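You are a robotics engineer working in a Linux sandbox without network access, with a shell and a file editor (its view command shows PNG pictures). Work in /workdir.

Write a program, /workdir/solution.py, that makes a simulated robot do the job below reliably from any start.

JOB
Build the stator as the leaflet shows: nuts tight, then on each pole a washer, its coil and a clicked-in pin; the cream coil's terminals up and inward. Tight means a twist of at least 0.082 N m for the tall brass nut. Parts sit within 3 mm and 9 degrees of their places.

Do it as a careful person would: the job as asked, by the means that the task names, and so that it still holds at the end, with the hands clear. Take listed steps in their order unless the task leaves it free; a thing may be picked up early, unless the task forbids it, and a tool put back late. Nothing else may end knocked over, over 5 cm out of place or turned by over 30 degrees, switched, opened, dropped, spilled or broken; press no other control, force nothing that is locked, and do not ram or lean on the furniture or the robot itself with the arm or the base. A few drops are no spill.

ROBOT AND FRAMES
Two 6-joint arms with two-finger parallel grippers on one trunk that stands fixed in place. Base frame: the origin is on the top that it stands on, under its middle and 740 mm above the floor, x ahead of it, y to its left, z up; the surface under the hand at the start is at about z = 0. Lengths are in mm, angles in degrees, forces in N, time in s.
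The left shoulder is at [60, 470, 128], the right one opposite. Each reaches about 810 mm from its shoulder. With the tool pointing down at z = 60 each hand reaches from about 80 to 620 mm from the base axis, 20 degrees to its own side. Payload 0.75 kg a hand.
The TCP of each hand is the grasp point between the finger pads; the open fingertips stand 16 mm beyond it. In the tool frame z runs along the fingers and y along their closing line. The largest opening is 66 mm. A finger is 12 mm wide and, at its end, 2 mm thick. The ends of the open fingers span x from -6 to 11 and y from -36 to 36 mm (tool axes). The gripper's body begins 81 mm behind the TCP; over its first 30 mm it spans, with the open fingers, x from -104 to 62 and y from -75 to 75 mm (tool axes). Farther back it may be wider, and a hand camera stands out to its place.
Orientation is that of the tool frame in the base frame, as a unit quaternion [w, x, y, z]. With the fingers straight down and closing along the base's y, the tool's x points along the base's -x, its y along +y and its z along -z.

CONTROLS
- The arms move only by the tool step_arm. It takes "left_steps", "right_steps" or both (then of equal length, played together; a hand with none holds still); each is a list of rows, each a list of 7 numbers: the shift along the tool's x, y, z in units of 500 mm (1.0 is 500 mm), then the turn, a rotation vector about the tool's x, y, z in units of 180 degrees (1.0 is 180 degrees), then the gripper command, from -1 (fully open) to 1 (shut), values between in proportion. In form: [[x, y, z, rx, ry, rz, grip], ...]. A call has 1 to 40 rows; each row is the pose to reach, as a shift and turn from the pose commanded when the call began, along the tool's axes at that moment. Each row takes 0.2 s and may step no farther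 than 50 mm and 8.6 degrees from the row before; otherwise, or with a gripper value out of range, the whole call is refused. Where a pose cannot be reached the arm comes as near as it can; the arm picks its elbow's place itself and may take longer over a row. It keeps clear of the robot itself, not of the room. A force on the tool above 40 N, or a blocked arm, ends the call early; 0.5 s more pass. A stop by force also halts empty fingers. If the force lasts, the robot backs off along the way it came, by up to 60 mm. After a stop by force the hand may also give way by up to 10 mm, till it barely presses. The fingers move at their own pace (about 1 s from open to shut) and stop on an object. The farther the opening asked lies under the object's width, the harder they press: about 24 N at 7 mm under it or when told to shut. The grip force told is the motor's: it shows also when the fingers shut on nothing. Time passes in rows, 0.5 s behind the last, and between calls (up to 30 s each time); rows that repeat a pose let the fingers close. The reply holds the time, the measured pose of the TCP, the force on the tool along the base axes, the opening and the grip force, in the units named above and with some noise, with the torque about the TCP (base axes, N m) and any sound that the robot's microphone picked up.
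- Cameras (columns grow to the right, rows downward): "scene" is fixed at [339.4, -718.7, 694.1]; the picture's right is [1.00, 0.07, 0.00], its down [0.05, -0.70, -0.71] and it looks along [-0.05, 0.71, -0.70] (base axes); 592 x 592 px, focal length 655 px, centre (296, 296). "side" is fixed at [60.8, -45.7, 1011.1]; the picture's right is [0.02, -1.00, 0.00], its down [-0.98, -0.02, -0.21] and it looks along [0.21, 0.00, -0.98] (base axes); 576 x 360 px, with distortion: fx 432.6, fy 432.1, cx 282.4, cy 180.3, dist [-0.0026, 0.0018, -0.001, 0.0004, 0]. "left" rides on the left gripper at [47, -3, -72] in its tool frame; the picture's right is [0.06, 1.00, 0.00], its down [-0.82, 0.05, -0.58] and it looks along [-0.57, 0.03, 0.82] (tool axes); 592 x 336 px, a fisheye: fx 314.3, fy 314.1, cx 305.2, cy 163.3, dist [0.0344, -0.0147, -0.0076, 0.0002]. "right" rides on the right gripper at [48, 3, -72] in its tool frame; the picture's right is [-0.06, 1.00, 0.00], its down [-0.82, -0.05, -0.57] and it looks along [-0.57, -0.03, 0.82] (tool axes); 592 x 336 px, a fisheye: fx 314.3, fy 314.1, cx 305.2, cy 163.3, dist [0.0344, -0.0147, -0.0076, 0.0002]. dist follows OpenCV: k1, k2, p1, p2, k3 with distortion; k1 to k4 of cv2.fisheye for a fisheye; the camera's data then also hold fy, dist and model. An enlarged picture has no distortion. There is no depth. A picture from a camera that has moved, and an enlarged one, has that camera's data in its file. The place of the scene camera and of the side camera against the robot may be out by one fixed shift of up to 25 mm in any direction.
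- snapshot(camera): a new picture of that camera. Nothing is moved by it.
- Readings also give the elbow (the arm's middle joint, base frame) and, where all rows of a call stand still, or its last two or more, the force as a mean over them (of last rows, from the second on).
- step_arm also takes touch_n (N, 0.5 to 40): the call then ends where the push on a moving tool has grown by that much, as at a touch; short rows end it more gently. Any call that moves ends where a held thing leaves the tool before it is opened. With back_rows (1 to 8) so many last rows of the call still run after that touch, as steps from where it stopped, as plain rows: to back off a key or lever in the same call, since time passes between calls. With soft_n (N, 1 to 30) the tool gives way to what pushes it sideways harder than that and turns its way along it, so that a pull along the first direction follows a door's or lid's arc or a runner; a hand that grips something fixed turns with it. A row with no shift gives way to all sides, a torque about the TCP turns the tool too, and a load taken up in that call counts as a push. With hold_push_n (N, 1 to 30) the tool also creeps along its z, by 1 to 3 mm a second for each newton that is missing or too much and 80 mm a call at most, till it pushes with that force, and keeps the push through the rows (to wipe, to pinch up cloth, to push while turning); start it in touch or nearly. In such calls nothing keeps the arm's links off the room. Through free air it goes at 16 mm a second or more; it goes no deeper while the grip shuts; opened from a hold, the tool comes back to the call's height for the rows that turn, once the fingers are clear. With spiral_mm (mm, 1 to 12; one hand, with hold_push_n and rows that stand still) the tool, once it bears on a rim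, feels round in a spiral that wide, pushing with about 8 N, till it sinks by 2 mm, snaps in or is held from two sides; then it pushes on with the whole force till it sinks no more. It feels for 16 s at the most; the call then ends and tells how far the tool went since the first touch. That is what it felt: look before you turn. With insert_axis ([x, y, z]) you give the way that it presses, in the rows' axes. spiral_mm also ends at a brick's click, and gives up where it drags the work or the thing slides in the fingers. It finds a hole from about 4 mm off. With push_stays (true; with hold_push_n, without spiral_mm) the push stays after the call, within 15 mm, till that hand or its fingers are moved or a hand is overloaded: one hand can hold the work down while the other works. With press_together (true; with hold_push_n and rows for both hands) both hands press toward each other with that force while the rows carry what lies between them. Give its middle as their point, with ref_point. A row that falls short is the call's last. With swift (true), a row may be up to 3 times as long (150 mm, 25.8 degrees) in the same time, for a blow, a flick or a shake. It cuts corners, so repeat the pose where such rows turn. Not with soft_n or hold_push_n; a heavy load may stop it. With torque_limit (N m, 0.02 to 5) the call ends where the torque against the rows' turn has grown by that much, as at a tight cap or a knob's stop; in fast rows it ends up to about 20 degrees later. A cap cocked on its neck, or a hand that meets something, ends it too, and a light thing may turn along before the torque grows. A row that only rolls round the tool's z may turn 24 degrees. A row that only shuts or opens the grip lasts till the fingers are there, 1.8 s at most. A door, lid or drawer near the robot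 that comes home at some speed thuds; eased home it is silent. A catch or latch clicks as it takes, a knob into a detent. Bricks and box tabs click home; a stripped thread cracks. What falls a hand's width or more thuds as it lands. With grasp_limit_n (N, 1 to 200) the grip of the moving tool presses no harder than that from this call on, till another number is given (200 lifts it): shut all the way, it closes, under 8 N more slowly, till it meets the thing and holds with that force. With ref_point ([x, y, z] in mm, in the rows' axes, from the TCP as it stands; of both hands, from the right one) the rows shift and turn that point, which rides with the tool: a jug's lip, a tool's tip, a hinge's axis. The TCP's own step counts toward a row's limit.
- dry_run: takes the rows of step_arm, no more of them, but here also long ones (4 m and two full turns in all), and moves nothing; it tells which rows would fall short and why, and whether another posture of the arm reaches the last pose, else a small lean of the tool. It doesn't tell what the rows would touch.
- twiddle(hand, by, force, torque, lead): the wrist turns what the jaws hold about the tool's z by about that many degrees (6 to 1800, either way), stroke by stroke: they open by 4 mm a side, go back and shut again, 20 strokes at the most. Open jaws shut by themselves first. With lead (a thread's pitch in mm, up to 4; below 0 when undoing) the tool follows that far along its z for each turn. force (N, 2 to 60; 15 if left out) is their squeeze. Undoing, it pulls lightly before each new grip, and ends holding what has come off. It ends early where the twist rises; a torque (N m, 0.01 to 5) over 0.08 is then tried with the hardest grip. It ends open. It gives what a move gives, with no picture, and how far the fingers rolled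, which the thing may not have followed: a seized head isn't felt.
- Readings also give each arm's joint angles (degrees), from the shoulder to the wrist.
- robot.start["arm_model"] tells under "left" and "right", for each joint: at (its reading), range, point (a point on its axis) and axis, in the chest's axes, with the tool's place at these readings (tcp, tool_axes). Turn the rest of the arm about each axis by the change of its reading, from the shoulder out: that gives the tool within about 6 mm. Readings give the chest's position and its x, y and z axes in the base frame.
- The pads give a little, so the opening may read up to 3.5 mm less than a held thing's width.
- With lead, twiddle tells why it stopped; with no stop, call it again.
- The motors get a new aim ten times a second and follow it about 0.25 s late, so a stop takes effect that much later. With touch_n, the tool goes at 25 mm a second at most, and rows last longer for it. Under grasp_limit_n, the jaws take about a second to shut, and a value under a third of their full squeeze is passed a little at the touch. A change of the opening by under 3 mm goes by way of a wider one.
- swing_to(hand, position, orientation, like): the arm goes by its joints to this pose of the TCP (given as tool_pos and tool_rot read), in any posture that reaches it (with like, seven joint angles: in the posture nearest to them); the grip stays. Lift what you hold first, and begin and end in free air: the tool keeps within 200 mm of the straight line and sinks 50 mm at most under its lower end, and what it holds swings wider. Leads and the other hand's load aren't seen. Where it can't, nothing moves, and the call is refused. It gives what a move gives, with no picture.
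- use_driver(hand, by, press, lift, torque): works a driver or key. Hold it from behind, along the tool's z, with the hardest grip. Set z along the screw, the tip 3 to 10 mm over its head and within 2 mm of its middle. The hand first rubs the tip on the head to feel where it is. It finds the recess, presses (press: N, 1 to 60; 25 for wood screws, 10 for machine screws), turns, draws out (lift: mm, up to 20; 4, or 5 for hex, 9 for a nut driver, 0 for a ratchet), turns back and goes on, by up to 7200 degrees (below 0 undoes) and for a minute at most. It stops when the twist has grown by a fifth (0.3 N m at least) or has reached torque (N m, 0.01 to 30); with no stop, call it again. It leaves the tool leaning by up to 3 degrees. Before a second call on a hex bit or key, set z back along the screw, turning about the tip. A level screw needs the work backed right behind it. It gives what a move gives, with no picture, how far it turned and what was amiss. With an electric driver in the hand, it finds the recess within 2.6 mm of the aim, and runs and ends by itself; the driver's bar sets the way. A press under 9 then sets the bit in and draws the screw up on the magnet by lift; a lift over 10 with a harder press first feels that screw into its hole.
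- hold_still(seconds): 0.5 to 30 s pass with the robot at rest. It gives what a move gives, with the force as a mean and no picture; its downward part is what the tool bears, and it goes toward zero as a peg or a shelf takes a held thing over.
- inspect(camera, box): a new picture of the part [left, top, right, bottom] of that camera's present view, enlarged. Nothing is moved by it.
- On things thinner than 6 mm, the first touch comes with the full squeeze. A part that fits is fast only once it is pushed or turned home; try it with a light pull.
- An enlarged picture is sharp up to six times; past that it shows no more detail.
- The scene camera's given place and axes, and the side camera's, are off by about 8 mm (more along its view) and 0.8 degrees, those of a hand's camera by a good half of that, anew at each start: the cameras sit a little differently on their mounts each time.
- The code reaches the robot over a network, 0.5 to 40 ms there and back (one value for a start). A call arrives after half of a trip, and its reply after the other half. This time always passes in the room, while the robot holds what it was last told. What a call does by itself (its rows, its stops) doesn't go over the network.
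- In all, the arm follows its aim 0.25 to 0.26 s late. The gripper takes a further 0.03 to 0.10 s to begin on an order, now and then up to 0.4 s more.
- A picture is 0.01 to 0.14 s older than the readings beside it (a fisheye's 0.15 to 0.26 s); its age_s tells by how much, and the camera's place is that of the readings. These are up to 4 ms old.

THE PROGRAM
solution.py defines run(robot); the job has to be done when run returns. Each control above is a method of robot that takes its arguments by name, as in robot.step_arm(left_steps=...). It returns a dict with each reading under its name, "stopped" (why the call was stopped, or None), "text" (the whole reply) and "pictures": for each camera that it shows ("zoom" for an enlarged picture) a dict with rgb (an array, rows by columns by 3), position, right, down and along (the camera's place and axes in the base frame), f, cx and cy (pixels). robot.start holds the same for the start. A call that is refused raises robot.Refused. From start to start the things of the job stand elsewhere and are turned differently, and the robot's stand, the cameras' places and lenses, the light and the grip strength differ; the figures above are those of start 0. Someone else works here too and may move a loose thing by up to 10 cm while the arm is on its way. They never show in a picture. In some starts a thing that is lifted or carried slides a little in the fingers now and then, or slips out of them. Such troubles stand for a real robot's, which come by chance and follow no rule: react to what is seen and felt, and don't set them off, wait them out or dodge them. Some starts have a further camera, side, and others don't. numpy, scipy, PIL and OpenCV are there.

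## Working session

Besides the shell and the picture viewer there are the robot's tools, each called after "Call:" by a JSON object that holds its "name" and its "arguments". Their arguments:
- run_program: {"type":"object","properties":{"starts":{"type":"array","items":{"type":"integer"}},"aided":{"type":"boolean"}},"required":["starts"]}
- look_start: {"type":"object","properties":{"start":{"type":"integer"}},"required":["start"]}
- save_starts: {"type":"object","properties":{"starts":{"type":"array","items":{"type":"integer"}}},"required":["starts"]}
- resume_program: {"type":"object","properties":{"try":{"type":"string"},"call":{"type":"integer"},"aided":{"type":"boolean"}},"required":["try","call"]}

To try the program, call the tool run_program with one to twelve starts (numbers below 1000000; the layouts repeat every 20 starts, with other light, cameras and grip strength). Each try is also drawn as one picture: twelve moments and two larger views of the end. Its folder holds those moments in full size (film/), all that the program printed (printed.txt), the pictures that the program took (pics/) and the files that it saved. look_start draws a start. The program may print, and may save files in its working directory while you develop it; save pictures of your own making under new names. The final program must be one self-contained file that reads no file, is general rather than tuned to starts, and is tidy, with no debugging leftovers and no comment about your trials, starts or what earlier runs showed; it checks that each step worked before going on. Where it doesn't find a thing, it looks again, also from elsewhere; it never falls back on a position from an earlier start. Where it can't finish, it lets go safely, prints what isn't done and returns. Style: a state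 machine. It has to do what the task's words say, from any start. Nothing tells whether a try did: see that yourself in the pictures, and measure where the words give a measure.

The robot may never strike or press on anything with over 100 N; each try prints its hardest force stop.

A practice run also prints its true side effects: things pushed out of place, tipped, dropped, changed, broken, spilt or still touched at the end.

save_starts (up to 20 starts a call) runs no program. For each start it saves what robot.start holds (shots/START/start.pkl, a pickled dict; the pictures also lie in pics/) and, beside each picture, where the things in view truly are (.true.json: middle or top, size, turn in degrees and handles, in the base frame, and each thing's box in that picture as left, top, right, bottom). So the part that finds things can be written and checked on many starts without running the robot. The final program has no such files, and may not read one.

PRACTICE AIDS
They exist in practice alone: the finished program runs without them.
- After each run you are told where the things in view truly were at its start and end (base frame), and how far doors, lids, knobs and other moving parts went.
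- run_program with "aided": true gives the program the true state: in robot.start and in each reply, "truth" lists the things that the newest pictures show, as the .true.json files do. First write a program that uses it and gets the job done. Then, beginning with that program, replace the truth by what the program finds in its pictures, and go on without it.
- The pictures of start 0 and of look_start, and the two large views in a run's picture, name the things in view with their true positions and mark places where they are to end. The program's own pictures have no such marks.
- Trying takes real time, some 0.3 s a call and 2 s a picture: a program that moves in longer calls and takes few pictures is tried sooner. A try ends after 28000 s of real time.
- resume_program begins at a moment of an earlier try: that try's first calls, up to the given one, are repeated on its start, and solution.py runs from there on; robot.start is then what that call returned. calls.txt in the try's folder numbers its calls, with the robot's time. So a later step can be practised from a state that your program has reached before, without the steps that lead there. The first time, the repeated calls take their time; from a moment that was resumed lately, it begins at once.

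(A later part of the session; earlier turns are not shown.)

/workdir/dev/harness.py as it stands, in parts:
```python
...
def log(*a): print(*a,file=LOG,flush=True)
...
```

View /workdir/runs/026_start0/film.png

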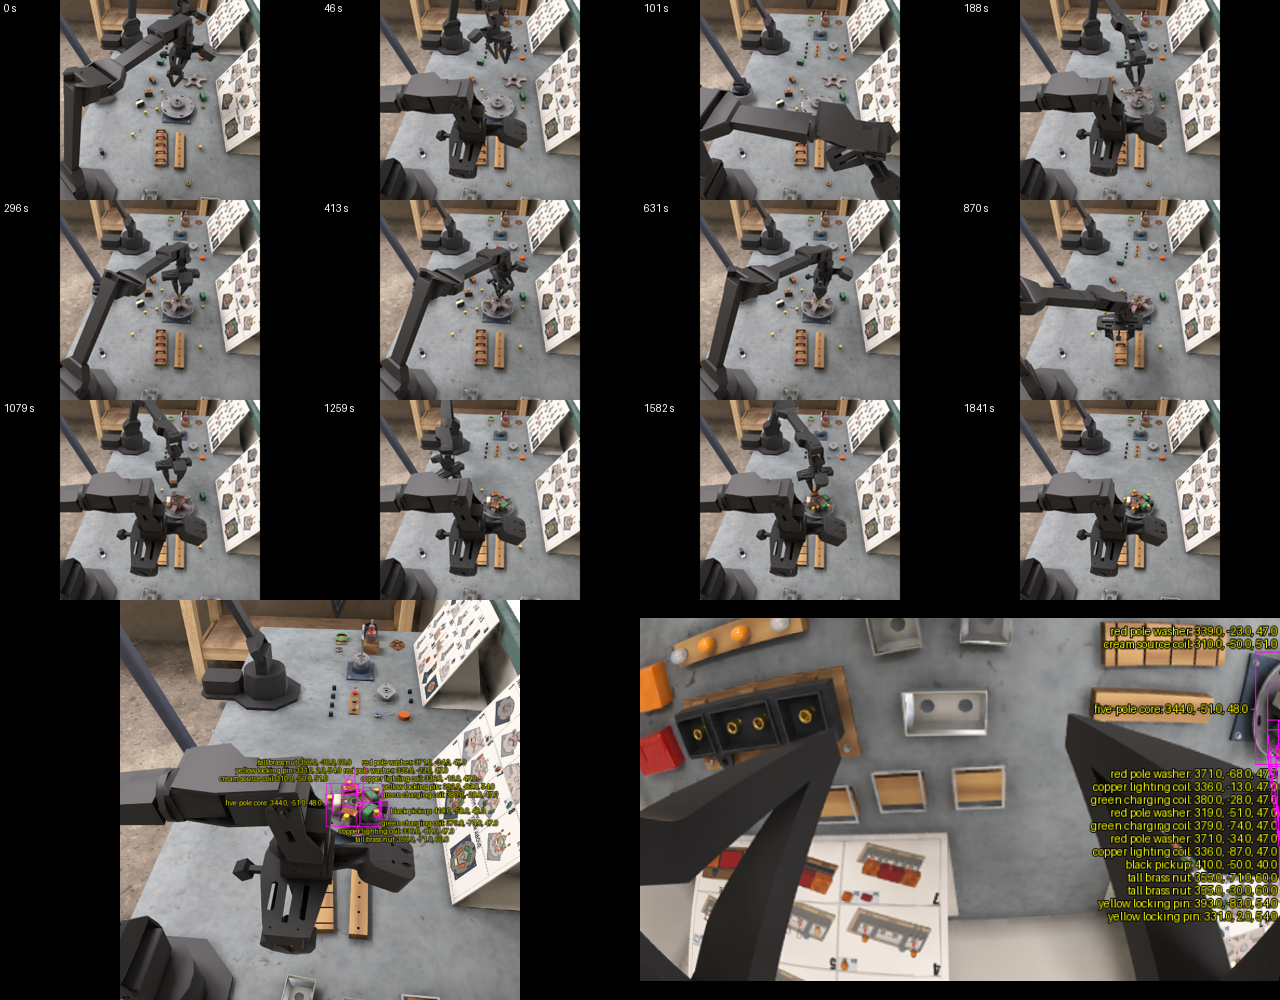

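```bash
cd /workdir; for s in 0 8 2 5; do stat -c '%y' runs/026_start$s/c0000* runs/026_start$s/log.txt | cut -c12-19 | tr '\n' ' '; echo; done; sed -n 21,135p runs/026_start2/log.txt | grep -v "ENTER\|RELEASE\|PLAN\|CHECK\|PUSH" | cut -c1-130
```

```text
01:19:56 02:03:15 
01:19:54 01:57:04 
01:19:56 01:44:28 
01:19:56 01:59:35 
#53 t115 cpu51 FETCH core left (390,132) seat0 lean22 try1 miss0
   examine v56 q0.89 n700/5 [ 0.07 -0.31 -0.3  -0.73  1.29  0.05] z 7.1
   settle True 0 [ 0.22 -0.33  0.27  0.    0.12  0.08]
#61 t160 cpu52 CARRY core left (390,131) seat0 lean22 try1 miss0
   load v63 q0.88 n386/1 [ 0.78  0.38 -0.39  0.18 -0.86 -0.14] w 18.9
   load v65 q0.90 n390/1 [-0.01 -0.    0.01 -0.02 -0.04 -0.01] w 18.9
   base q0.78 n296/1 [-0.35 -0.1  -0.03  0.08 -0.24 -0.1 ]
   settle True 7 [ 0.19 -0.37 -0.38 -0.9  -0.29  0.66]
   slide_on 20.6 -> 21.1 [ 1.7  -2.67 21.1  -0.77 -0.44 -0.11] F [ 0.3  1.1 -5.6]
#76 t184 cpu53 CARRY core left (390,131) seat0 lean22 try1 miss1
   load v78 q0.90 n392/1 [-0.05  0.02 -0.17  0.02  0.04 -0.03] w 18.9
   load v80 q0.90 n392/1 [-0.01 -0.01 -0.01 -0.03 -0.04 -0.01] w 18.9
   base q0.79 n297/1 [-0.5  -0.06 -0.01  0.14 -0.27  0.04]
   settle True 1 [ 0.02  0.12 -0.29 -0.37 -0.62  0.18]
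   slide_on 16.6 -> 16.6 [-0.47  0.18 16.63  0.96  1.12  0.07] F [-1.6  3.7 -5.8]
   slide_on 16.6 -> 9.0 [ 0.32 -0.41  9.02 -0.4  -0.12 -0.11] F [-5.2 11.9  5.7]
   base q0.84 n156/1 [-0.72  0.17 -0.31  0.09 -0.3  -0.13]
   onseat v89 q0.86 n700/1 True [-0.18  0.35 -0.14  0.29  0.06  0.56] done
#89 t201 cpu57 FETCH nut right (328,-409) seat72 lean7 try1 miss0
   examine v92 q0.99 n291/1 [-1.29  0.53  2.07  0.26  0.32  4.28] z 8.1
   settle True 3 [-0.15  0.5   0.49 -0.32 -0.03 -0.19]
#101 t226 cpu57 CARRY nut right (329,-409) seat72 lean7 try1 miss0
   load v103 q0.91 n164/1 [ 0.19  0.17 -0.19 -0.08 -0.17 -0.25] w 11.2
   load v105 q0.83 n163/1 [ 0.05 -0.03 -0.05 -0.22 -0.21 -0.3 ] w 11.2
   base q0.80 n301/1 [ 0.16  0.26 -0.47  0.06  0.06  0.11]
   settle True 3 [ 0.15  0.29 -0.06 -0.24  0.21 -0.04]
   slide_on 5.2 -> 5.0 [-0.23  0.03  5.02 -0.17 -0.22  0.12] F [3.8 6.2 2.2]
   slide_on 5.0 -> 5.1 [ 0.04 -0.04  5.13 -0.16 -0.13 -0.01] F [-2.  -4.4 -5.4]
   base q0.85 n506/1 [ 0.21  0.5  -0.39  0.03  0.02  0.13]
   onseat v116 q0.94 n253/1 True [-0.1   0.12  5.22  0.08 -0.14  0.32] 
#116 t249 cpu60 FETCH nut right (313,-23) seat72 lean0 try2 miss0
   base q0.78 n366/1 [ 0.53 -0.   -0.61 -0.16  0.18  0.17]
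   onseat v119 q0.98 n252/1 True [-0.33 -0.07  4.95 -0.19 -0.25 -0.09] 
   settle True 4 [-0.2   0.02 -0.34  0.18  0.52  0.04]
#127 t271 cpu61 SCREW 
     twist 0.030 w 11.2 J6 -19.6
     twist 0.065 w 11.2 J6 -16.7
     twist 0.058 w 11.2 J6 -13.4
     twist 0.079 w 11.2 J6 -10.7
     twist 0.078 w 11.2 J6 -7.8
     twist 0.095 w 11.2 J6 -4.9
     twist 0.065 w 11.2 J6 -1.6
     twist 0.105 w 11.6 J6 1.0
   tighten False
     twist 0.040 w 10.4 J6 6.8
     twist -0.032 w 10.2 J6 9.9
     twist 0.019 w 9.9 J6 12.9
     twist -0.002 w 9.4 J6 16.1
     twist -0.002 w 8.8 J6 19.0
     twist 0.012 w 8.5 J6 22.1
     twist 0.016 w 8.2 J6 25.0
     twist 0.085 w 7.8 J6 27.9
   tighten False
     twist 0.005 w 0.0 J6 38.3
     twist 0.007 w 0.0 J6 41.5
     twist 0.034 w 0.0 J6 44.4
     twist 0.023 w 0.0 J6 47.3
     twist 0.053 w 0.0 J6 50.2
     twist -0.009 w 0.0 J6 53.2
     twist -0.008 w 0.0 J6 56.4
     twist 0.015 w 0.0 J6 59.4
   tighten False
   base q0.92 n301/1 [-0.13  0.15 -0.59 -0.04  0.37  0.02]
   onseat v235 q0.95 n225/1 True [-0.27 -0.04  0.29  0.01 -0.11 20.42] 
#235 t414 cpu63 FETCH nut right (314,-24) seat72 lean0 try3 miss0
   base q0.83 n390/1 [ 0.37  0.04 -0.57 -0.19  0.12  0.05]
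   onseat v239 q0.99 n225/1 True [-0.16 -0.21  0.22  0.08 -0.17 20.17] 
   settle True 1 [ 0.2  -0.11 -0.75  0.1   0.27  0.07]
#244 t431 cpu64 SCREW 
     twist 0.080 w 11.2 J6 -117.6
     twist 0.073 w 11.2 J6 -114.9
     twist 0.144 w 11.4 J6 -112.1
     twist 0.081 w 11.6 J6 -109.0
     twist 0.126 w 11.7 J6 -106.2
     twist 0.103 w 11.7 J6 -103.3
     twist 0.095 w 11.9 J6 -99.9
     twist 0.107 w 11.9 J6 -97.1
   tighten False
     twist 0.046 w 0.0 J6 -55.7
     twist 0.024 w 0.0 J6 -52.8
     twist 0.022 w 0.0 J6 -49.8
     twist 0.014 w 0.0 J6 -46.5
     twist 0.006 w 0.0 J6 -43.6
     twist 0.034 w 0.0 J6 -40.6
     twist 0.047 w 0.0 J6 -37.5
     twist 0.043 w 0.0 J6 -34.8
   tighten False
   base q0.94 n275/1 [ 0.17 -0.23 -0.32 -0.17  0.43  0.05]
   onseat v285 q0.95 n254/1 True [-0.28 -0.17  0.14 -0.04 -0.41 16.63] 
#285 t474 cpu65 FETCH nut right (314,-24) seat72 lean0 try4 miss0
   base q0.80 n400/1 [ 0.19 -0.12 -0.49 -0.17  0.14  0.07]
   onseat v288 q0.99 n225/1 True [-0.18 -0.16  0.14  0.27 -0.11 16.47] 
   settle True 2 [ 0.04 -0.16 -0.41 -0.18  0.19 -0.04]
#294 t488 cpu66 SCREW 
     twist 0.083 w 11.2 J6 -113.5
     twist 0.087 w 11.2 J6 -110.9
     twist 0.114 w 11.4 J6 -107.8
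```

```bash
cd /workdir; sed -n 135,449p runs/026_start2/log.txt | grep -v "ENTER\|RELEASE\|PLAN\|CHECK\|PUSH\|  base" | awk '/twist/{printf "%s/%s ",$2,$4;next}{print}' | cut -c1-150; grep -h "twist\|tighten" runs/026_start{0,8,5}/log.txt | awk '/twist/{printf "%s/%s ",$2,$4;next}{print}'
```

```text
0.114/11.4 0.120/11.6 0.094/11.6 0.003/11.1 0.099/11.1 0.051/10.5    tighten False
0.007/0.0 0.012/0.0 0.020/0.0 0.017/0.0 0.034/0.0 0.030/0.0 0.078/0.0 0.077/0.0    tighten False
   onseat v335 q0.94 n249/1 True [-0.22 -0.15  0.05 -0.06 -0.76 15.24] 
#335 t531 cpu67 FETCH nut right (314,-24) seat72 lean0 try5 miss0
   onseat v338 q0.99 n225/1 True [-0.19 -0.16  0.12  0.26 -0.1  15.01] 
   settle True 3 [-0.46 -0.08  0.06  0.13 -0.01  0.08]
#345 t547 cpu68 SCREW 
0.094/11.2 0.100/11.2 0.092/11.2 0.137/11.4 -0.027/11.2 0.094/10.9 0.045/10.4 -0.032/9.9    tighten False
0.032/0.0 0.026/0.0 0.049/0.0 0.024/0.0 0.051/0.0 0.063/0.0 0.057/0.0 0.076/0.0    tighten False
   onseat v386 q0.90 n290/1 True [-0.27 -0.23  0.14  0.   -0.36 13.93] 
#386 t590 cpu69 FETCH nut right (314,-24) seat72 lean0 try6 miss0
   onseat v389 q0.99 n225/1 True [-0.19 -0.2   0.18  0.26 -0.13 13.83] 
   settle True 9 [ 0.52 -0.08  0.49 -0.25 -0.   -0.11]
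#402 t614 cpu70 SCREW 
0.101/11.2 0.138/11.2 0.130/11.6 0.103/11.7 0.137/11.7 0.095/11.9 0.103/12.1 0.126/12.1    tighten True
   onseat v426 q0.94 n245/1 True [-0.2  -0.13  0.06  0.48 -0.36 11.31] done
#426 t639 cpu71 FETCH nut right (446,-208) seat-72 lean6 try1 miss0
   examine v429 q0.96 n253/1 [-0.49  0.73  0.93 -1.13 -0.    2.61] z 6.9
   settle True 2 [ 0.3  -0.26  0.27  0.12  0.16 -0.11]
#436 t655 cpu72 CARRY nut right (447,-208) seat-72 lean7 try1 miss0
   load v438 q0.93 n167/1 [ 0.05  0.15 -0.19 -0.09  0.13 -0.21] w 11.2
   load v440 q0.90 n168/1 [ 0.06  0.   -0.09 -0.03 -0.12 -0.09] w 11.2
   settle True 4 [-0.48  0.31 -0.38  0.36 -0.12 -0.32]
   slide_on 5.0 -> 4.8 [0.78 0.66 4.8  0.06 0.14 0.21] F [2.2 2.6 5.6]
   slide_on 4.8 -> 4.9 [0.84 0.63 4.88 0.06 0.13 0.14] F [ 2.4 -0.4  7.6]
   onseat v452 q0.97 n253/1 True [ 0.18 -0.    4.86  0.25  0.06  0.25] 
#452 t677 cpu74 FETCH nut right (314,-64) seat-72 lean0 try2 miss0
   onseat v455 q0.98 n252/1 True [ 0.17 -0.19  5.22 -0.07 -0.    0.6 ] 
   settle True 1 [ 0.23 -0.09  0.49 -0.01 -0.05  0.06]
#460 t693 cpu75 SCREW 
0.048/11.2 0.021/11.2 0.060/11.2 0.071/11.2 0.081/11.2 0.130/11.4 0.149/11.6 0.149/11.7    tighten False
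0.119/11.6 0.119/11.7 0.106/11.9 0.086/12.1 0.128/12.1 0.144/12.1 -0.022/11.7 0.096/11.7    tighten False
-0.000/0.0 0.025/0.0 0.054/0.0 0.020/0.0 -0.027/0.0 0.003/0.0 -0.022/0.0 0.005/0.0    tighten False
   onseat v573 q0.93 n291/1 True [  0.3    0.04   0.23  -0.04   0.18 -26.09] 
#573 t843 cpu77 FETCH nut right (314,-65) seat-72 lean0 try3 miss0
   onseat v576 q0.99 n252/1 True [  0.13  -0.07   0.31  -0.04  -0.16 -25.98] 
   settle True 6 [ 0.19  0.24  0.68  0.07 -0.37  0.13]
#586 t865 cpu77 SCREW 
0.074/11.2 0.103/11.2 0.100/11.4 0.111/11.6 0.090/11.6 0.080/11.7 -0.001/11.2 0.022/10.7    tighten False
-0.006/0.0 -0.003/0.0 -0.024/0.0 -0.014/0.0 0.016/0.0 0.036/0.0 0.030/0.0 -0.002/0.0    tighten False
   onseat v627 q0.90 n291/1 True [  0.04   0.01   0.28   0.12  -0.23 -27.97] 
#627 t908 cpu79 FETCH nut right (314,-65) seat-72 lean0 try4 miss0
   onseat v630 q0.98 n252/1 True [  0.14  -0.03   0.19  -0.02  -0.13 -27.96] 
   settle True 2 [ 0.4  -0.2  -0.53 -0.01  0.02  0.12]
#636 t923 cpu79 SCREW 
0.098/11.2 0.118/11.2 0.160/11.6 0.122/11.7 0.151/11.9    tighten True
   onseat v654 q0.97 n249/1 True [ 0.39  0.23 -0.37  0.3  -1.42 30.02] done
#654 t942 cpu84 FETCH washer right (218,-335) seat180 lean7 try1 miss0
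   examine v657 q0.94 n143/1 [ 1.99 -0.45  0.84 -0.   -0.76 -0.03] z 19.4
   settle True 3 [-0.42  0.22 -0.13  0.31  0.11 -0.  ]
#665 t964 cpu84 CARRY washer right (219,-333) seat180 lean6 try1 miss0
   load v667 q0.92 n168/1 [-0.   -0.04  0.74 -0.84  0.56 -0.01] w 34.0
   load v669 q0.96 n169/1 [-0.13  0.02  0.19 -0.1   0.12  0.03] w 34.0
   settle True 1 [-0.06  0.2  -0.04  0.43 -0.35 -0.08]
   slide_on 29.4 -> 23.3 [23.32  0.08  0.27 -0.   -0.1  -0.13] F [-1.2 -1.2 -0.1]
   slide_on 23.3 -> 4.8 [ 4.79  0.52  0.83  0.04 -0.14 -0.23] F [-1.7 -4.5 -1.1]
   onseat v679 q0.86 n148/1 True [ 4.74  0.14 -0.74  0.04 -0.16 -0.13] 
#679 t985 cpu86 FETCH washer right (273,-45) seat180 lean15 try2 miss0
   onseat v681 q0.84 n160/1 True [ 4.81  0.12 -0.67  0.01 -0.36 -0.18] 
   settle True 3 [ 0.15 -0.75 -0.21  0.54 -0.1  -0.09]
   slide_on 4.9 -> 0.2 [ 0.22  0.44 -0.42  0.13 -0.35  0.09] F [-2.3 -2.9 -0.8]
   onseat v695 q0.89 n149/1 True [-0.1  -0.01 -0.92 -0.06 -0.55  0.02] done
#695 t1006 cpu90 FETCH washer right (208,-366) seat-36 lean6 try1 miss0
   examine v697 q0.92 n171/1 [-1.76  3.22  1.55  0.25  0.25 -0.78] z 20.1
     #699  ["right hand out of reach, approached as far as the arm can: row 4 (row 4: the arm would meet the robot's body; short by 5.0 mm and 0.0 deg
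     #700  ["right hand out of reach, approached as far as the arm can: row 1 (row 1: the arm would meet the robot's body; short by 5.0 mm and 1.0 deg
     #701  ["right hand out of reach, approached as far as the arm can: row 1 (row 1: the arm would meet the robot's body; short by 9.0 mm and 1.0 deg
     #702  ["right hand out of reach, approached as far as the arm can: row 1 (row 1: the arm would meet the robot's body; short by 6.0 mm and 1.0 deg
     #703  ["right hand out of reach, approached as far as the arm can: row 1 (row 1: the arm would meet the robot's body; short by 5.0 mm and 1.0 deg
     #704  ["right hand out of reach, approached as far as the arm can: row 1 (row 1: the arm would meet the robot's body; short by 5.0 mm and 1.0 deg
     #705  ["right hand out of reach, approached as far as the arm can: row 1 (row 1: the arm would meet the robot's body; short by 5.0 mm and 1.0 deg
     #706  ["right hand out of reach, approached as far as the arm can: row 1 (row 1: the arm would meet the robot's body; short by 6.0 mm and 1.0 deg
     #707  ["right hand out of reach, approached as far as the arm can: row 1 (row 1: the arm would meet the robot's body; short by 5.0 mm and 1.0 deg
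     #708  ["right hand out of reach, approached as far as the arm can: row 1 (row 1: the arm would meet the robot's body; short by 6.0 mm and 1.0 deg
     #709  ["right hand out of reach, approached as far as the arm can: row 1 (row 1: the arm would meet the robot's body; short by 4.0 mm and 1.0 deg
     #710  ["right hand out of reach, approached as far as the arm can: row 1 (row 1: the arm would meet the robot's body; short by 5.0 mm and 1.0 deg
     #711  ["right hand out of reach, approached as far as the arm can: row 1 (row 1: the arm would meet the robot's body; short by 5.0 mm and 1.0 deg
   settle False 12 [-1.79 -2.53 10.16  0.57 -0.87  0.15]
#715 t1032 cpu94 FETCH washer right (226,-303) seat-108 lean7 try1 miss0
   examine v717 q0.91 n143/1 [ 0.89 -0.22  0.97  0.64 -0.56  0.31] z 19.4
   settle False 12 [-4.38 -3.35  6.24  1.44 -1.76  0.07]
#736 t1065 cpu97 FETCH washer right (212,-365) seat-108 lean7 try2 miss0
   examine v738 q0.92 n169/1 [ 0.31 -0.68 -0.11 -0.05  0.07  0.02] z 19.9
     #741  ["right hand out of reach, approached as far as the arm can: row 5 (row 5: the arm would meet the robot's body; short by 6.0 mm and 0.0 deg
     #742  ["right hand out of reach, approached as far as the arm can: row 1 (row 1: the arm would meet the robot's body; short by 7.0 mm and 1.0 deg
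     #743  ["right hand out of reach, approached as far as the arm can: row 1 (row 1: the arm would meet the robot's body; short by 5.0 mm and 1.0 deg
     #744  ["right hand out of reach, approached as far as the arm can: row 1 (row 1: the arm would meet the robot's body; short by 5.0 mm and 1.0 deg
     #745  ["right hand out of reach, approached as far as the arm can: row 1 (row 1: the arm would meet the robot's body; short by 6.0 mm and 1.0 deg
     #746  ["right hand out of reach, approached as far as the arm can: row 1 (row 1: the arm would meet the robot's body; short by 5.0 mm and 1.0 deg
     #747  ["right hand out of reach, approached as far as the arm can: row 1 (row 1: the arm would meet the robot's body; short by 5.0 mm and 1.0 deg
     #748  ["right hand out of reach, approached as far as the arm can: row 1 (row 1: the arm would meet the robot's body; short by 4.0 mm and 1.0 deg
     #749  ["right hand out of reach, approached as far as the arm can: row 1 (row 1: the arm would meet the robot's body; short by 5.0 mm and 1.0 deg
     #750  ["right hand out of reach, approached as far as the arm can: row 1 (row 1: the arm would meet the robot's body; short by 4.0 mm and 1.0 deg
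     #751  ["right hand out of reach, approached as far as the arm can: row 1 (row 1: the arm would meet the robot's body; short by 5.0 mm and 1.0 deg
     #752  ["right hand out of reach, approached as far as the arm can: row 1 (row 1: the arm would meet the robot's body; short by 5.0 mm and 1.0 deg
     #753  ["right hand out of reach, approached as far as the arm can: row 1 (row 1: the arm would meet the robot's body; short by 5.0 mm and 1.0 deg
   settle False 12 [-3.64 -5.36 12.91  1.81 -1.52 -0.37]
#757 t1090 cpu101 FETCH washer right (211,-365) seat-36 lean7 try2 miss0
   examine v759 q0.94 n171/1 [-0.07 -4.08  0.19  0.02  0.19 -0.89] z 20.1
     #762  ["right hand out of reach, approached as far as the arm can: row 4 (row 4: the arm would meet the robot's body; short by 8.0 mm and 1.0 deg
     #763  ["right hand out of reach, approached as far as the arm can: row 1 (row 1: the arm would meet the robot's body; short by 6.0 mm and 2.0 deg
     #764  ["right hand out of reach, approached as far as the arm can: row 1 (row 1: the arm would meet the robot's body; short by 5.0 mm and 1.0 deg
     #765  ["right hand out of reach, approached as far as the arm can: row 1 (row 1: the arm would meet the robot's body; short by 5.0 mm and 1.0 deg
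     #766  ["right hand out of reach, approached as far as the arm can: row 1 (row 1: the arm would meet the robot's body; short by 5.0 mm and 1.0 deg
     #767  ["right hand out of reach, approached as far as the arm can: row 1 (row 1: the arm would meet the robot's body; short by 5.0 mm and 1.0 deg
     #768  ["right hand out of reach, approached as far as the arm can: row 1 (row 1: the arm would meet the robot's body; short by 5.0 mm and 1.0 deg
     #769  ["right hand out of reach, approached as far as the arm can: row 1 (row 1: the arm would meet the robot's body; short by 5.0 mm and 1.0 deg
     #770  ["right hand out of reach, approached as far as the arm can: row 1 (row 1: the arm would meet the robot's body; short by 5.0 mm and 1.0 deg
     #771  ["right hand out of reach, approached as far as the arm can: row 1 (row 1: the arm would meet the robot's body; short by 5.0 mm and 1.0 deg
     #772  ["right hand out of reach, approached as far as the arm can: row 1 (row 1: the arm would meet the robot's body; short by 5.0 mm and 1.0 deg
     #773  ["right hand out of reach, approached as far as the arm can: row 1 (row 1: the arm would meet the robot's body; short by 5.0 mm and 1.0 deg
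     #774  ["right hand out of reach, approached as far as the arm can: row 1 (row 1: the arm would meet the robot's body; short by 5.0 mm and 1.0 deg
   settle False 12 [-7.34 -9.4  23.86  3.81 -2.7  -0.93]
#778 t1115 cpu105 FETCH washer right (207,-364) seat-36 lean7 try3 miss0
   examine v780 q0.93 n170/1 [ 0.21  0.39 -0.14  0.13  0.1  -0.17] z 20.0
     #783  ["right hand out of reach, approached as far as the arm can: row 5 (row 5: the arm would meet the robot's body; short by 5.0 mm and 1.0 deg
     #784  ["right hand out of reach, approached as far as the arm can: row 1 (row 1: the arm would meet the robot's body; short by 6.0 mm and 2.0 deg
     #785  ["right hand out of reach, approached as far as the arm can: row 1 (row 1: the arm would meet the robot's body; short by 5.0 mm and 1.0 deg
     #786  ["right hand out of reach, approached as far as the arm can: row 1 (row 1: the arm would meet the robot's body; short by 5.0 mm and 1.0 deg
     #787  ["right hand out of reach, approached as far as the arm can: row 1 (row 1: the arm would meet the robot's body; short by 4.0 mm and 1.0 deg
     #788  ["right hand out of reach, approached as far as the arm can: row 1 (row 1: the arm would meet the robot's body; short by 5.0 mm and 1.0 deg
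     #789  ["right hand out of reach, approached as far as the arm can: row 1 (row 1: the arm would meet the robot's body; short by 5.0 mm and 1.0 deg
     #790  ["right hand out of reach, approached as far as the arm can: row 1 (row 1: the arm would meet the robot's body; short by 5.0 mm and 1.0 deg
     #791  ["right hand out of reach, approached as far as the arm can: row 1 (row 1: the arm would meet the robot's body; short by 5.0 mm and 1.0 deg
     #792  ["right hand out of reach, approached as far as the arm can: row 1 (row 1: the arm would meet the robot's body; short by 5.0 mm and 1.0 deg
     #793  ["right hand out of reach, approached as far as the arm can: row 1 (row 1: the arm would meet the robot's body; short by 5.0 mm and 1.0 deg
     #794  ["right hand out of reach, approached as far as the arm can: row 1 (row 1: the arm would meet the robot's body; short by 5.0 mm and 1.0 deg
     #795  ["right hand out of reach, approached as far as the arm can: row 1 (row 1: the arm would meet the robot's body; short by 5.0 mm and 1.0 deg
   settle False 12 [ -8.61 -13.34  32.95   5.72  -3.92  -1.76]
#799 t1140 cpu108 FETCH washer right (207,-365) seat-108 lean7 try3 miss0
   examine v801 q0.93 n169/1 [-0.   -0.22  0.08  0.09 -0.09  0.39] z 20.1
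     #804  ["right hand out of reach, approached as far as the arm can: row 7 (row 7: the arm would meet the robot's body; short by 7.0 mm and 1.0 deg
     #805  ["right hand out of reach, approached as far as the arm can: row 1 (row 1: the arm would meet the robot's body; short by 6.0 mm and 2.0 deg
     #806  ["right hand out of reach, approached as far as the arm can: row 1 (row 1: the arm would meet the robot's body; short by 5.0 mm and 1.0 deg
     #807  ["right hand out of reach, approached as far as the arm can: row 1 (row 1: the arm would meet the robot's body; short by 5.0 mm and 1.0 deg
     #808  ["right hand out of reach, approached as far as the arm can: row 1 (row 1: the arm would meet the robot's body; short by 5.0 mm and 1.0 deg
     #809  ["right hand out of reach, approached as far as the arm can: row 1 (row 1: the arm would meet the robot's body; short by 5.0 mm and 1.0 deg
     #810  ["right hand out of reach, approached as far as the arm can: row 1 (row 1: the arm would meet the robot's body; short by 5.0 mm and 1.0 deg
     #811  ["right hand out of reach, approached as far as the arm can: row 1 (row 1: the arm would meet the robot's body; short by 5.0 mm and 1.0 deg
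     #812  ["right hand out of reach, approached as far as the arm can: row 1 (row 1: the arm would meet the robot's body; short by 5.0 mm and 1.0 deg
     #813  ["right hand out of reach, approached as far as the arm can: row 1 (row 1: the arm would meet the robot's body; short by 5.0 mm and 1.0 deg
     #814  ["right hand out of reach, approached as far as the arm can: row 1 (row 1: the arm would meet the robot's body; short by 5.0 mm and 1.0 deg
     #815  ["right hand out of reach, approached as far as the arm can: row 1 (row 1: the arm would meet the robot's body; short by 6.0 mm and 1.0 deg
     #816  ["right hand out of reach, approached as far as the arm can: row 1 (row 1: the arm would meet the robot's body; short by 5.0 mm and 1.0 deg
   settle False 12 [ -9.14 -16.44  33.94   7.24  -5.02  -2.2 ]
     #817  ["right hand out of reach, approached as far as the arm can: row 2 (row 2: the arm would meet the robot's body; short by 13.0 mm and 3.0 de
#820 t1167 cpu112 FETCH washer right (207,-365) seat-108 lean7 try4 miss0
   examine v822 q0.93 n170/1 [-0.59 -0.06  0.08 -0.08  0.12 -0.3 ] z 20.1
     #825  ["right hand out of reach, approached as far as the arm can: row 6 (row 6: the arm would meet the robot's body; short by 7.0 mm and 1.0 deg
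     #826  ["right hand out of reach, approached as far as the arm can: row 1 (row 1: the arm would meet the robot's body; short by 5.0 mm and 2.0 deg
     #827  ["right hand out of reach, approached as far as the arm can: row 1 (row 1: the arm would meet the robot's body; short by 5.0 mm and 1.0 deg
     #828  ["right hand out of reach, approached as far as the arm can: row 1 (row 1: the arm would meet the robot's body; short by 5.0 mm and 1.0 deg
     #829  ["right hand out of reach, approached as far as the arm can: row 1 (row 1: the arm would meet the robot's body; short by 5.0 mm and 1.0 deg
     #830  ["right hand out of reach, approached as far as the arm can: row 1 (row 1: the arm would meet the robot's body; short by 4.0 mm and 1.0 deg
     #831  ["right hand out of reach, approached as far as the arm can: row 1 (row 1: the arm would meet the robot's body; short by 5.0 mm and 1.0 deg
     #832  ["right hand out of reach, approached as far as the arm can: row 1 (row 1: the arm would meet the robot's body; short by 5.0 mm and 1.0 deg
     #833  ["right hand out of reach, approached as far as the arm can: row 1 (row 1: the arm would meet the robot's body; short by 4.0 mm and 1.0 deg
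     #834  ["right hand out of reach, approached as far as the arm can: row 1 (row 1: the arm would meet the robot's body; short by 5.0 mm and 1.0 deg
     #835  ["right hand out of reach, approached as far as the arm can: row 1 (row 1: the arm would meet the robot's body; short by 5.0 mm and 1.0 deg
     #836  ["right hand out of reach, approached as far as the arm can: row 1 (row 1: the arm would meet the robot's body; short by 5.0 mm and 1.0 deg
     #837  ["right hand out of reach, approached as far as the arm can: row 1 (row 1: the arm would meet the robot's body; short by 5.0 mm and 1.0 deg
   settle False 12 [ -7.71 -16.95  21.24   6.65  -4.18  -2.72]
     #841  ["right hand out of reach, approached as far as the arm can: row 1 (row 1: the arm would meet the robot's body; short by 25.0 mm and 5.0 de
#841 t1191 cpu115 FETCH washer right (207,-364) seat-108 lean7 try5 miss0
     #842  ["right hand out of reach, approached as far as the arm can: row 1 (row 1: the arm would meet the robot's body; short by 8.0 mm and 0.0 deg
   examine v843 q0.94 n114/1 [ 0.34  0.32 -0.22 -0.36 -0.17  0.67] z 19.9
     #845  ["right hand out of reach, approached as far as the arm can: row 1 (row 1: the arm would meet the robot's body; short by 14.0 mm and 6.0 de
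     #846  ["right hand out of reach, approached as far as the arm can: row 1 (row 1: the arm would meet the robot's body; short by 11.0 mm and 6.0 de
     #847  ["right hand out of reach, approached as far as the arm can: row 1 (row 1: the arm would meet the robot's body; short by 3.0 mm and 1.0 deg
     #851  ["right hand out of reach, approached as far as the arm can: row 3 (row 3: the arm would meet the robot's body; short by 3.0 mm and 0.0 deg
   settle False 12 [ -9.95 -31.5   53.22  13.86  -8.37  -7.25]
#862 t1221 cpu119 FETCH washer right (207,-365) seat-108 lean7 try6 miss0
     #863  ['right hand out of reach, approached as far as the arm can: row 1 (row 1: joint 5 at its end (1 is at the shoulder); short by 5.0 mm and 1
   examine v864 q0.00 n0/3 None None
#864 t1226 cpu119 SEARCH 
0.089/11.2 0.094/11.2 0.071/11.2 0.170/11.2    tighten True
0.045/11.2 0.046/11.2 0.064/11.2 0.055/11.2 0.040/11.2 0.074/11.2 0.125/11.2 0.119/11.2    tighten False
0.091/11.2 0.108/11.2 0.039/10.8 -0.002/10.1 -0.049/7.6 -0.012/6.8 -0.005/6.5 0.002/5.0    tighten False
-0.036/0.0 0.006/0.0 0.016/0.0 0.017/0.0 0.039/0.0 0.018/0.0 0.047/0.0 0.025/0.0    tighten False
0.061/11.2 0.096/11.2 0.137/11.5 0.117/11.5 0.075/11.5 0.137/11.9    tighten True
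0.068/11.2 0.093/11.2 0.103/11.2 0.108/11.2 0.130/11.2 0.119/11.2 0.150/11.2 0.159/11.2    tighten False
0.117/11.2 0.128/11.6 0.128/11.6 0.107/11.6 0.097/11.6 0.137/11.6 -0.011/11.6 0.148/11.2    tighten False
0.040/8.2 0.021/8.2 0.007/7.5 0.081/7.1 0.031/6.5 0.060/6.5 0.089/6.1 -0.028/0.0    tighten False
0.102/11.2 0.140/11.2 0.187/11.2    tighten True
-0.023/11.2 0.066/11.2 0.056/11.2 0.112/11.2 0.180/11.2    tighten True
0.005/11.2 0.095/11.2 0.064/11.2 0.068/11.2 0.114/11.2 0.105/11.2 0.145/11.2 0.137/11.2    tighten False
0.077/11.2 0.142/11.2 0.111/11.2 0.144/11.6 0.144/11.6 0.186/11.6    tighten True
0.013/11.2 0.092/11.2 0.080/11.2 0.093/11.2 0.118/11.2 0.102/11.2 0.091/11.2 0.176/11.2    tighten True
```

```bash
cd /workdir; python3 - <<'E'
import glob,os,re
for s in (0,):
    L=[(int(m[1]),int(m[2])) for l in open(f'runs/026_start{s}/log.txt') if (m:=re.match(r'#(\d+) t(\d+)',l))]
    T=dict(L);f=sorted(glob.glob(f'runs/026_start{s}/c*.ck'));t0=os.path.getmtime(f[0])
    print([(int(os.path.basename(x)[1:5]),T.get(int(os.path.basename(x)[1:5])),int(os.path.getmtime(x)-t0)) for x in f[::14]+f[-1:]])
E
nproc; ps aux --sort=-%cpu | head -3 | cut -c1-150
```

```text
[(0, 0, 0), (122, 247, 374), (233, 426, 557), (379, 623, 798), (449, 724, 921), (497, 794, 997), (545, 864, 1081), (605, 958, 1194), (657, 1038, 1288), (720, 1145, 1423), (777, 1265, 1588), (834, 1396, 1854), (897, 1552, 2150), (951, 1686, 2370), (1003, 1782, 2548), (1033, 1832, 2594)]
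2
USER       PID %CPU %MEM    VSZ   RSS TTY      STAT START   TIME COMMAND
root         1  0.3  0.3  65468 13520 ?        S<Ll Dec23   1:08 /process_api --firecracker-init --addr 0.0.0.0:2024 --max-ws-buffer-size 32768 --bloc
```

```bash
cd /workdir; cat dev/exp_nut3.py | cut -c1-220 | head -50; grep -l -i "twist\|nut" runs/01*/printed.txt runs/02*/printed.txt | head -12; grep -n "SCREW" runs/026_start2/log.txt | head -3; grep -n "^21[0-9] \|^20[0-9] \|^19[0-9] " runs/026_start2/trace.txt | cut -c1-120
```

```text
def run(robot):
    robot=Spy(robot)
    arms,cal,parts,F,base,held,seat=restore(robot,'/workdir/runs/015_start0/nut.ck');A=arms[0];S=A.links.sign
    def st(tag): print(tag,'%.1f'%gap(seat,A.pose()@held)[2],'J6 %.1f'%(S*A.q[5]),A.width,A.moment[2],robot.last['right_grasp_force'],told(robot,'nut',seat[:3,3])[0][1],A.stopped or '',extra(robot.last) or '')
    A.relax();st('relax');print(A.force)
    for k in range(9):
        A.roll(4,2);st('t %.1f'%(S*(A.order[5]-A.q[5])))
    for k in range(9):
        A.roll(-3,2);st('b %.1f'%(S*(A.order[5]-A.q[5])))
    for k in range(6):
        A.roll(8,2);st('t %.1f'%(S*(A.order[5]-A.q[5])))
    print(robot.last['text'])
runs/013_start0/printed.txt
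runs/014_start0/printed.txt
runs/015_start0/printed.txt
runs/025_start8/printed.txt
67:#127 t271 cpu61 SCREW 
104:#244 t431 cpu64 SCREW 
132:#294 t488 cpu66 SCREW 
157:190 367.2 hold_still r 0 [313.1 -39.   73. ] F [0.7 1.2 1.8] M 0.1 w 11.2 J6 -4.9  
158:191 368.2 step_arm r 2 [313.1 -39.1  73. ] F [0.2 2.3 2.6] M 0.13 w 11.4 J6 -2.0  
159:192 369.3 hold_still r 0 [313.1 -39.1  73. ] F [0.8 2.5 3.1] M 0.06 w 11.2 J6 -1.6  
160:193 370.3 step_arm r 2 [313.  -39.1  72.9] F [1.5 2.7 8.6] M 0.17 w 11.6 J6 0.7  
161:194 371.4 hold_still r 0 [312.9 -39.1  72.9] F [1.  3.3 7.9] M 0.1 w 11.6 J6 1.0  
162:195 372.3 step_arm r 7 [310.8 -42.4  73.4] F [ -7.1 -12.6  10.5] M -0.23 w 10.5 J6 6.0 {'torque_limit': 0.06} ['stop
163:196 373.1 step_arm r 1 [310.9 -42.6  73.4] F [-4.6 -5.4  8.6] M -0.11 w 10.4 J6 4.7  
164:197 374.0 step_arm r 2 [311.  -42.3  73.4] F [-3.8 -7.5  0.5] M 0.12 w 10.4 J6 6.4  
165:198 375.1 hold_still r 0 [311.  -42.3  73.4] F [-5.8 -8.7  1.9] M 0.04 w 10.4 J6 6.8  
166:199 376.1 step_arm r 2 [310.8 -42.   73.4] F [-6.5 -9.5  1.4] M 0.04 w 10.4 J6 9.7  
167:200 377.2 hold_still r 0 [310.8 -42.   73.4] F [ -5.9 -10.4   1.8] M -0.03 w 10.2 J6 9.9  
168:201 378.2 step_arm r 2 [310.4 -41.9  73.5] F [ -7.2 -10.6   3.1] M 0.08 w 9.9 J6 12.6  
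169:202 379.3 hold_still r 0 [310.3 -41.9  73.5] F [ -7.  -10.3   3.2] M 0.02 w 9.9 J6 12.9  
170:203 380.4 step_arm r 2 [309.6 -41.8  73.4] F [-7.  -9.8  4.2] M 0.12 w 9.4 J6 15.7  
171:204 381.5 hold_still r 0 [309.5 -41.8  73.4] F [ -7.1 -11.2   1.9] M 0.0 w 9.4 J6 16.1  
172:205 382.4 step_arm r 2 [309.2 -41.8  73.3] F [-5.1 -6.1  7.9] M 0.04 w 8.8 J6 18.7  
173:206 383.6 hold_still r 0 [309.1 -41.7  73.3] F [-4.9 -7.7  6.5] M -0.01 w 8.8 J6 19.0  
174:207 384.5 step_arm r 2 [308.7 -41.8  73.2] F [-4.6 -6.2  6.9] M 0.1 w 8.5 J6 21.9  
175:208 385.7 hold_still r 0 [308.6 -41.8  73.2] F [-5.  -6.4  6. ] M 0.0 w 8.5 J6 22.1  
176:209 386.6 step_arm r 2 [308.4 -41.6  73.2] F [ -6.5 -10.5   1.1] M 0.06 w 8.2 J6 24.8  
177:210 387.8 hold_still r 0 [308.3 -41.6  73.2] F [ -7.1 -11.3   1.5] M 0.02 w 8.2 J6 25.0  
178:211 388.7 step_arm r 2 [308.3 -41.4  73.3] F [ -7.6 -10.8   0.5] M 0.06 w 7.8 J6 27.7  
179:212 389.8 hold_still r 0 [308.2 -41.4  73.3] F [ -8.  -12.2  -0.2] M 0.09 w 7.8 J6 27.9  
180:213 390.8 step_arm r 6 [303.5 -39.8  73.1] F [-3.4 -3.7 -0.3] M 0.02 w 0.0 J6 36.8 {'torque_limit': 0.06} ['stopped 
181:214 391.6 step_arm r 1 [303.5 -39.9  73.1] F [-2.2 -1.7  0.3] M -0.04 w 0.0 J6 35.9  
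182:215 392.5 step_arm r 2 [303.5 -39.8  73.1] F [-2.1  0.9  1.8] M 0.03 w 0.0 J6 38.3  
183:216 393.6 hold_still r 0 [303.5 -39.8  73.1] F [-1.9 -1.   2.3] M 0.0 w 0.0 J6 38.3  
184:217 394.6 step_arm r 2 [303.5 -39.8  73.1] F [-2.3 -1.3 -0.5] M -0.02 w 0.0 J6 41.3  
185:218 395.7 hold_still r 0 [303.5 -39.8  73.1] F [-3.1 -3.  -0.5] M 0.01 w 0.0 J6 41.5  
186:219 396.7 step_arm r 2 [303.5 -39.7  73.1] F [-1.3  0.7  1.5] M -0.02 w 0.0 J6 44.4  
```

```bash
cd /workdir; awk '/FETCH pin/{f=1} f' runs/026_start5/log.txt | grep -v "ENTER\|RELEASE\|PLAN\|CHECK\|PUSH" | cut -c1-140 | tail -60; grep discover runs/026_start5/log.txt | cut -c1-200
```

```text
   slide_on 6.4 -> 2.0 [-0.79 -0.57  1.96 -0.38  0.44 -0.21] F [0.6 2.1 3.9]
     #751  ['heard: snap']
   base q0.81 n181/1 [-1.13 -2.78  1.08  0.08 -0.23 -0.3 ]
   onseat v756 q0.81 n266/1 True [-0.2  -0.1   0.77  0.87 -0.98  0.13] done
#756 t1230 cpu169 FETCH pin right (452,-203) seat-108 lean15 try1 miss0
   examine v758 q0.85 n284/1 [ 1.21  0.63  1.41 -0.04  0.72 -5.64] z 12.7
   settle True 5 [-0.25  0.27 -0.29  0.35 -0.7  -0.23]
#769 t1282 cpu170 CARRY pin right (453,-203) seat-108 lean15 try1 miss0
   load v771 q0.90 n168/1 [ 0.11  0.92  0.7   3.28 -0.34 -0.85] w 10.5
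   load v773 q0.83 n167/1 [ 0.11  0.   -0.21 -0.   -0.31 -0.04] w 10.5
   base q0.80 n191/1 [-0.22 -0.42  1.14  0.   -0.33 -0.64]
   settle True 2 [ 0.06 -0.33 -0.98 -0.02  0.59  0.22]
   slide_on 8.3 -> 7.4 [-1.52 -0.95  7.39 -0.01  0.37 -0.01] F [-2.1 -0.5 -1.7]
   slide_on 7.4 -> 4.3 [-1.5  -0.6   4.34  0.    0.68  0.08] F [-1.7 -2.6  5.4]
     #783  ['heard: snap']
   base q0.76 n240/1 [-0.01 -0.7   1.16 -0.01 -0.32 -0.63]
   onseat v788 q0.91 n266/1 True [ 0.05 -0.23  1.28  1.6   1.25  0.14] 
#788 t1308 cpu175 FETCH pin right (334,-2) seat-108 lean9 try2 miss0
   base q0.69 n194/1 [-0.39 -0.39  1.16 -0.03 -0.29 -0.55]
   onseat v790 q0.93 n266/1 True [-0.02 -0.23  1.12  1.52  1.1   0.14] done
   settle True 5 [-0.65  0.38  0.27 -0.21 -0.27 -0.04]
   slide_on 1.3 -> 1.4 [-0.44  0.55  1.38  0.06  0.03 -0.21] F [-3.7 -5.7  0.6]
   base q0.72 n157/1 [-0.5  -0.3   1.04 -0.01 -0.31 -0.54]
   onseat v811 q0.95 n266/1 True [-0.14  0.02  0.33 -0.41  0.02  0.13] done
#811 t1339 cpu199 FETCH pin right (539,-189) seat-36 lean15 try1 miss0
   examine v813 q0.81 n284/1 [ 0.31 -0.04  2.14 -0.45  1.42 -6.32] z 13.3
   settle True 1 [-0.59 -0.71  0.8   0.28 -0.27  0.15]
#820 t1377 cpu199 CARRY pin right (540,-189) seat-36 lean15 try1 miss0
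   load v822 q0.87 n169/1 [-0.39  0.66  0.06  1.94 -0.48 -0.57] w 10.5
   load v824 q0.85 n167/1 [ 0.2  -0.09 -0.33 -0.29 -0.03  0.12] w 10.5
   base q0.89 n183/1 [ 0.47 -0.71  0.22 -0.43 -0.01 -0.5 ]
   settle False 12 [ 0.1  -0.16 -0.76  1.44  0.19 -0.44]
     #838 stopped in row 3 (right hand): it sank and bears again, or is held from two sides; the commanded pose is now the measured one ['th
   feel 10.6 -> 1.8 [-0.89  2.07  1.83 -0.47 -0.1   2.94] F [2.1 2.1 5.1]
   slide_on 1.8 -> 1.8 [-0.89  2.07  1.83 -0.47 -0.1   2.94] F [2.1 2.1 5.1]
   slide_on 1.8 -> 1.8 [-0.89  2.07  1.83 -0.47 -0.1   2.94] F [2.1 2.1 5.1]
   base q0.84 n154/1 [ 0.25  0.39  0.93 -0.2   0.04 -0.56]
   onseat v843 q0.87 n264/1 True [-0.09  0.11  1.88 -1.19 -0.59 -0.15] 
#843 t1414 cpu203 FETCH pin left (398,19) seat-36 lean1 try2 miss0
   base q0.10 n29/2 [0. 0. 0. 0. 0. 0.]
   onseat v849 q0.92 n245/1 True [ 0.46 -0.67  1.53 -1.49 -0.55 -0.06] 
   settle False 12 [ 0.9  -0.19  3.75 -0.32  0.82  0.18]
   slide_on 1.5 -> 1.8 [ 0.58 -0.04  1.79 -0.04 -0.41  0.04] F [-1.1  2.1  0.3]
   base q0.42 n36/2 [0. 0. 0. 0. 0. 0.]
   onseat v877 q0.87 n242/1 True [ 0.28 -0.59  1.29 -1.79  0.5   0.05] 
#877 t1463 cpu207 FETCH pin left (397,18) seat-36 lean7 try3 miss0
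   base q0.20 n39/2 [0. 0. 0. 0. 0. 0.]
   onseat v879 q0.83 n240/1 True [ 0.4  -0.72  1.18 -1.85  0.73 -0.14] done
   settle True 8 [-0.18 -0.06 -0.81 -0.25  0.56  0.14]
   slide_on 0.2 -> 0.4 [ 0.44 -0.64  0.35 -0.19 -0.41 -0.1 ] F [ 4.2 -5.8 -0.3]
   base q0.29 n37/2 [0. 0. 0. 0. 0. 0.]
   onseat v903 q0.84 n235/1 True [ 0.53 -0.98  0.29 -0.21  0.73 -0.07] done
#903 t1498 cpu223 FETCH pin right (448,-126) seat108 lean44 try1 miss0 stage(130,-109)
   examine v906 q0.99 n211/2 [   1.11   -0.37   -2.01  -68.39 -164.7     0.15] z 12.7
#906 t1523 cpu239 FETCH pin right (448,-125) seat108 lean22 try2 miss0
   examine v908 q0.89 n294/1 [-0.18  0.48 -0.7  -0.23  0.15  5.62] z 12.0
   settle True 0 [-0.41 -0.2   0.44  0.27  0.06 -0.01]
#914 t1554 cpu240 CARRY pin right (447,-125) seat108 lean22 try2 miss0
   load v916 q0.89 n158/1 [-0.34 -0.25  0.56 -2.33 -0.4   0.95] w 10.5
END #921 t1569 the pin cannot be put anywhere
   discover green coil [56] (62,269,15|1.0 q0.89) (164,-7,15|1.0 q0.74) 
   discover copper coil [56] (293,176,15|1.0 q0.88) (160,199,15|1.0 q0.84) 
   discover washer [56] (245,9,19|1.0 q0.96) (253,-87,18|1.0 q0.89) (248,-23,18|1.0 q0.85) (253,-117,18|1.0 q0.84) (252,-55,18|1.0 q0.82) 
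   discover cream coil [56] (224,180,14|1.0 q0.88) 
   discover nut [56] (403,-288,6|1.0 q0.88) (504,82,6|1.0 q0.85) 
   discover pin [56] (539,-189,11|1.0 q0.76) (448,-126,11|-1.0 q0.72) (306,-266,11|1.0 q0.69) (452,-203,11|1.0 q0.63) (494,-60,11|-1.0 q0.53) 
   discover core [56] (427,250,6|1.0 q0.95) 
   discover pickup [56] (170,-78,-0|1.0 q0.75) 
```

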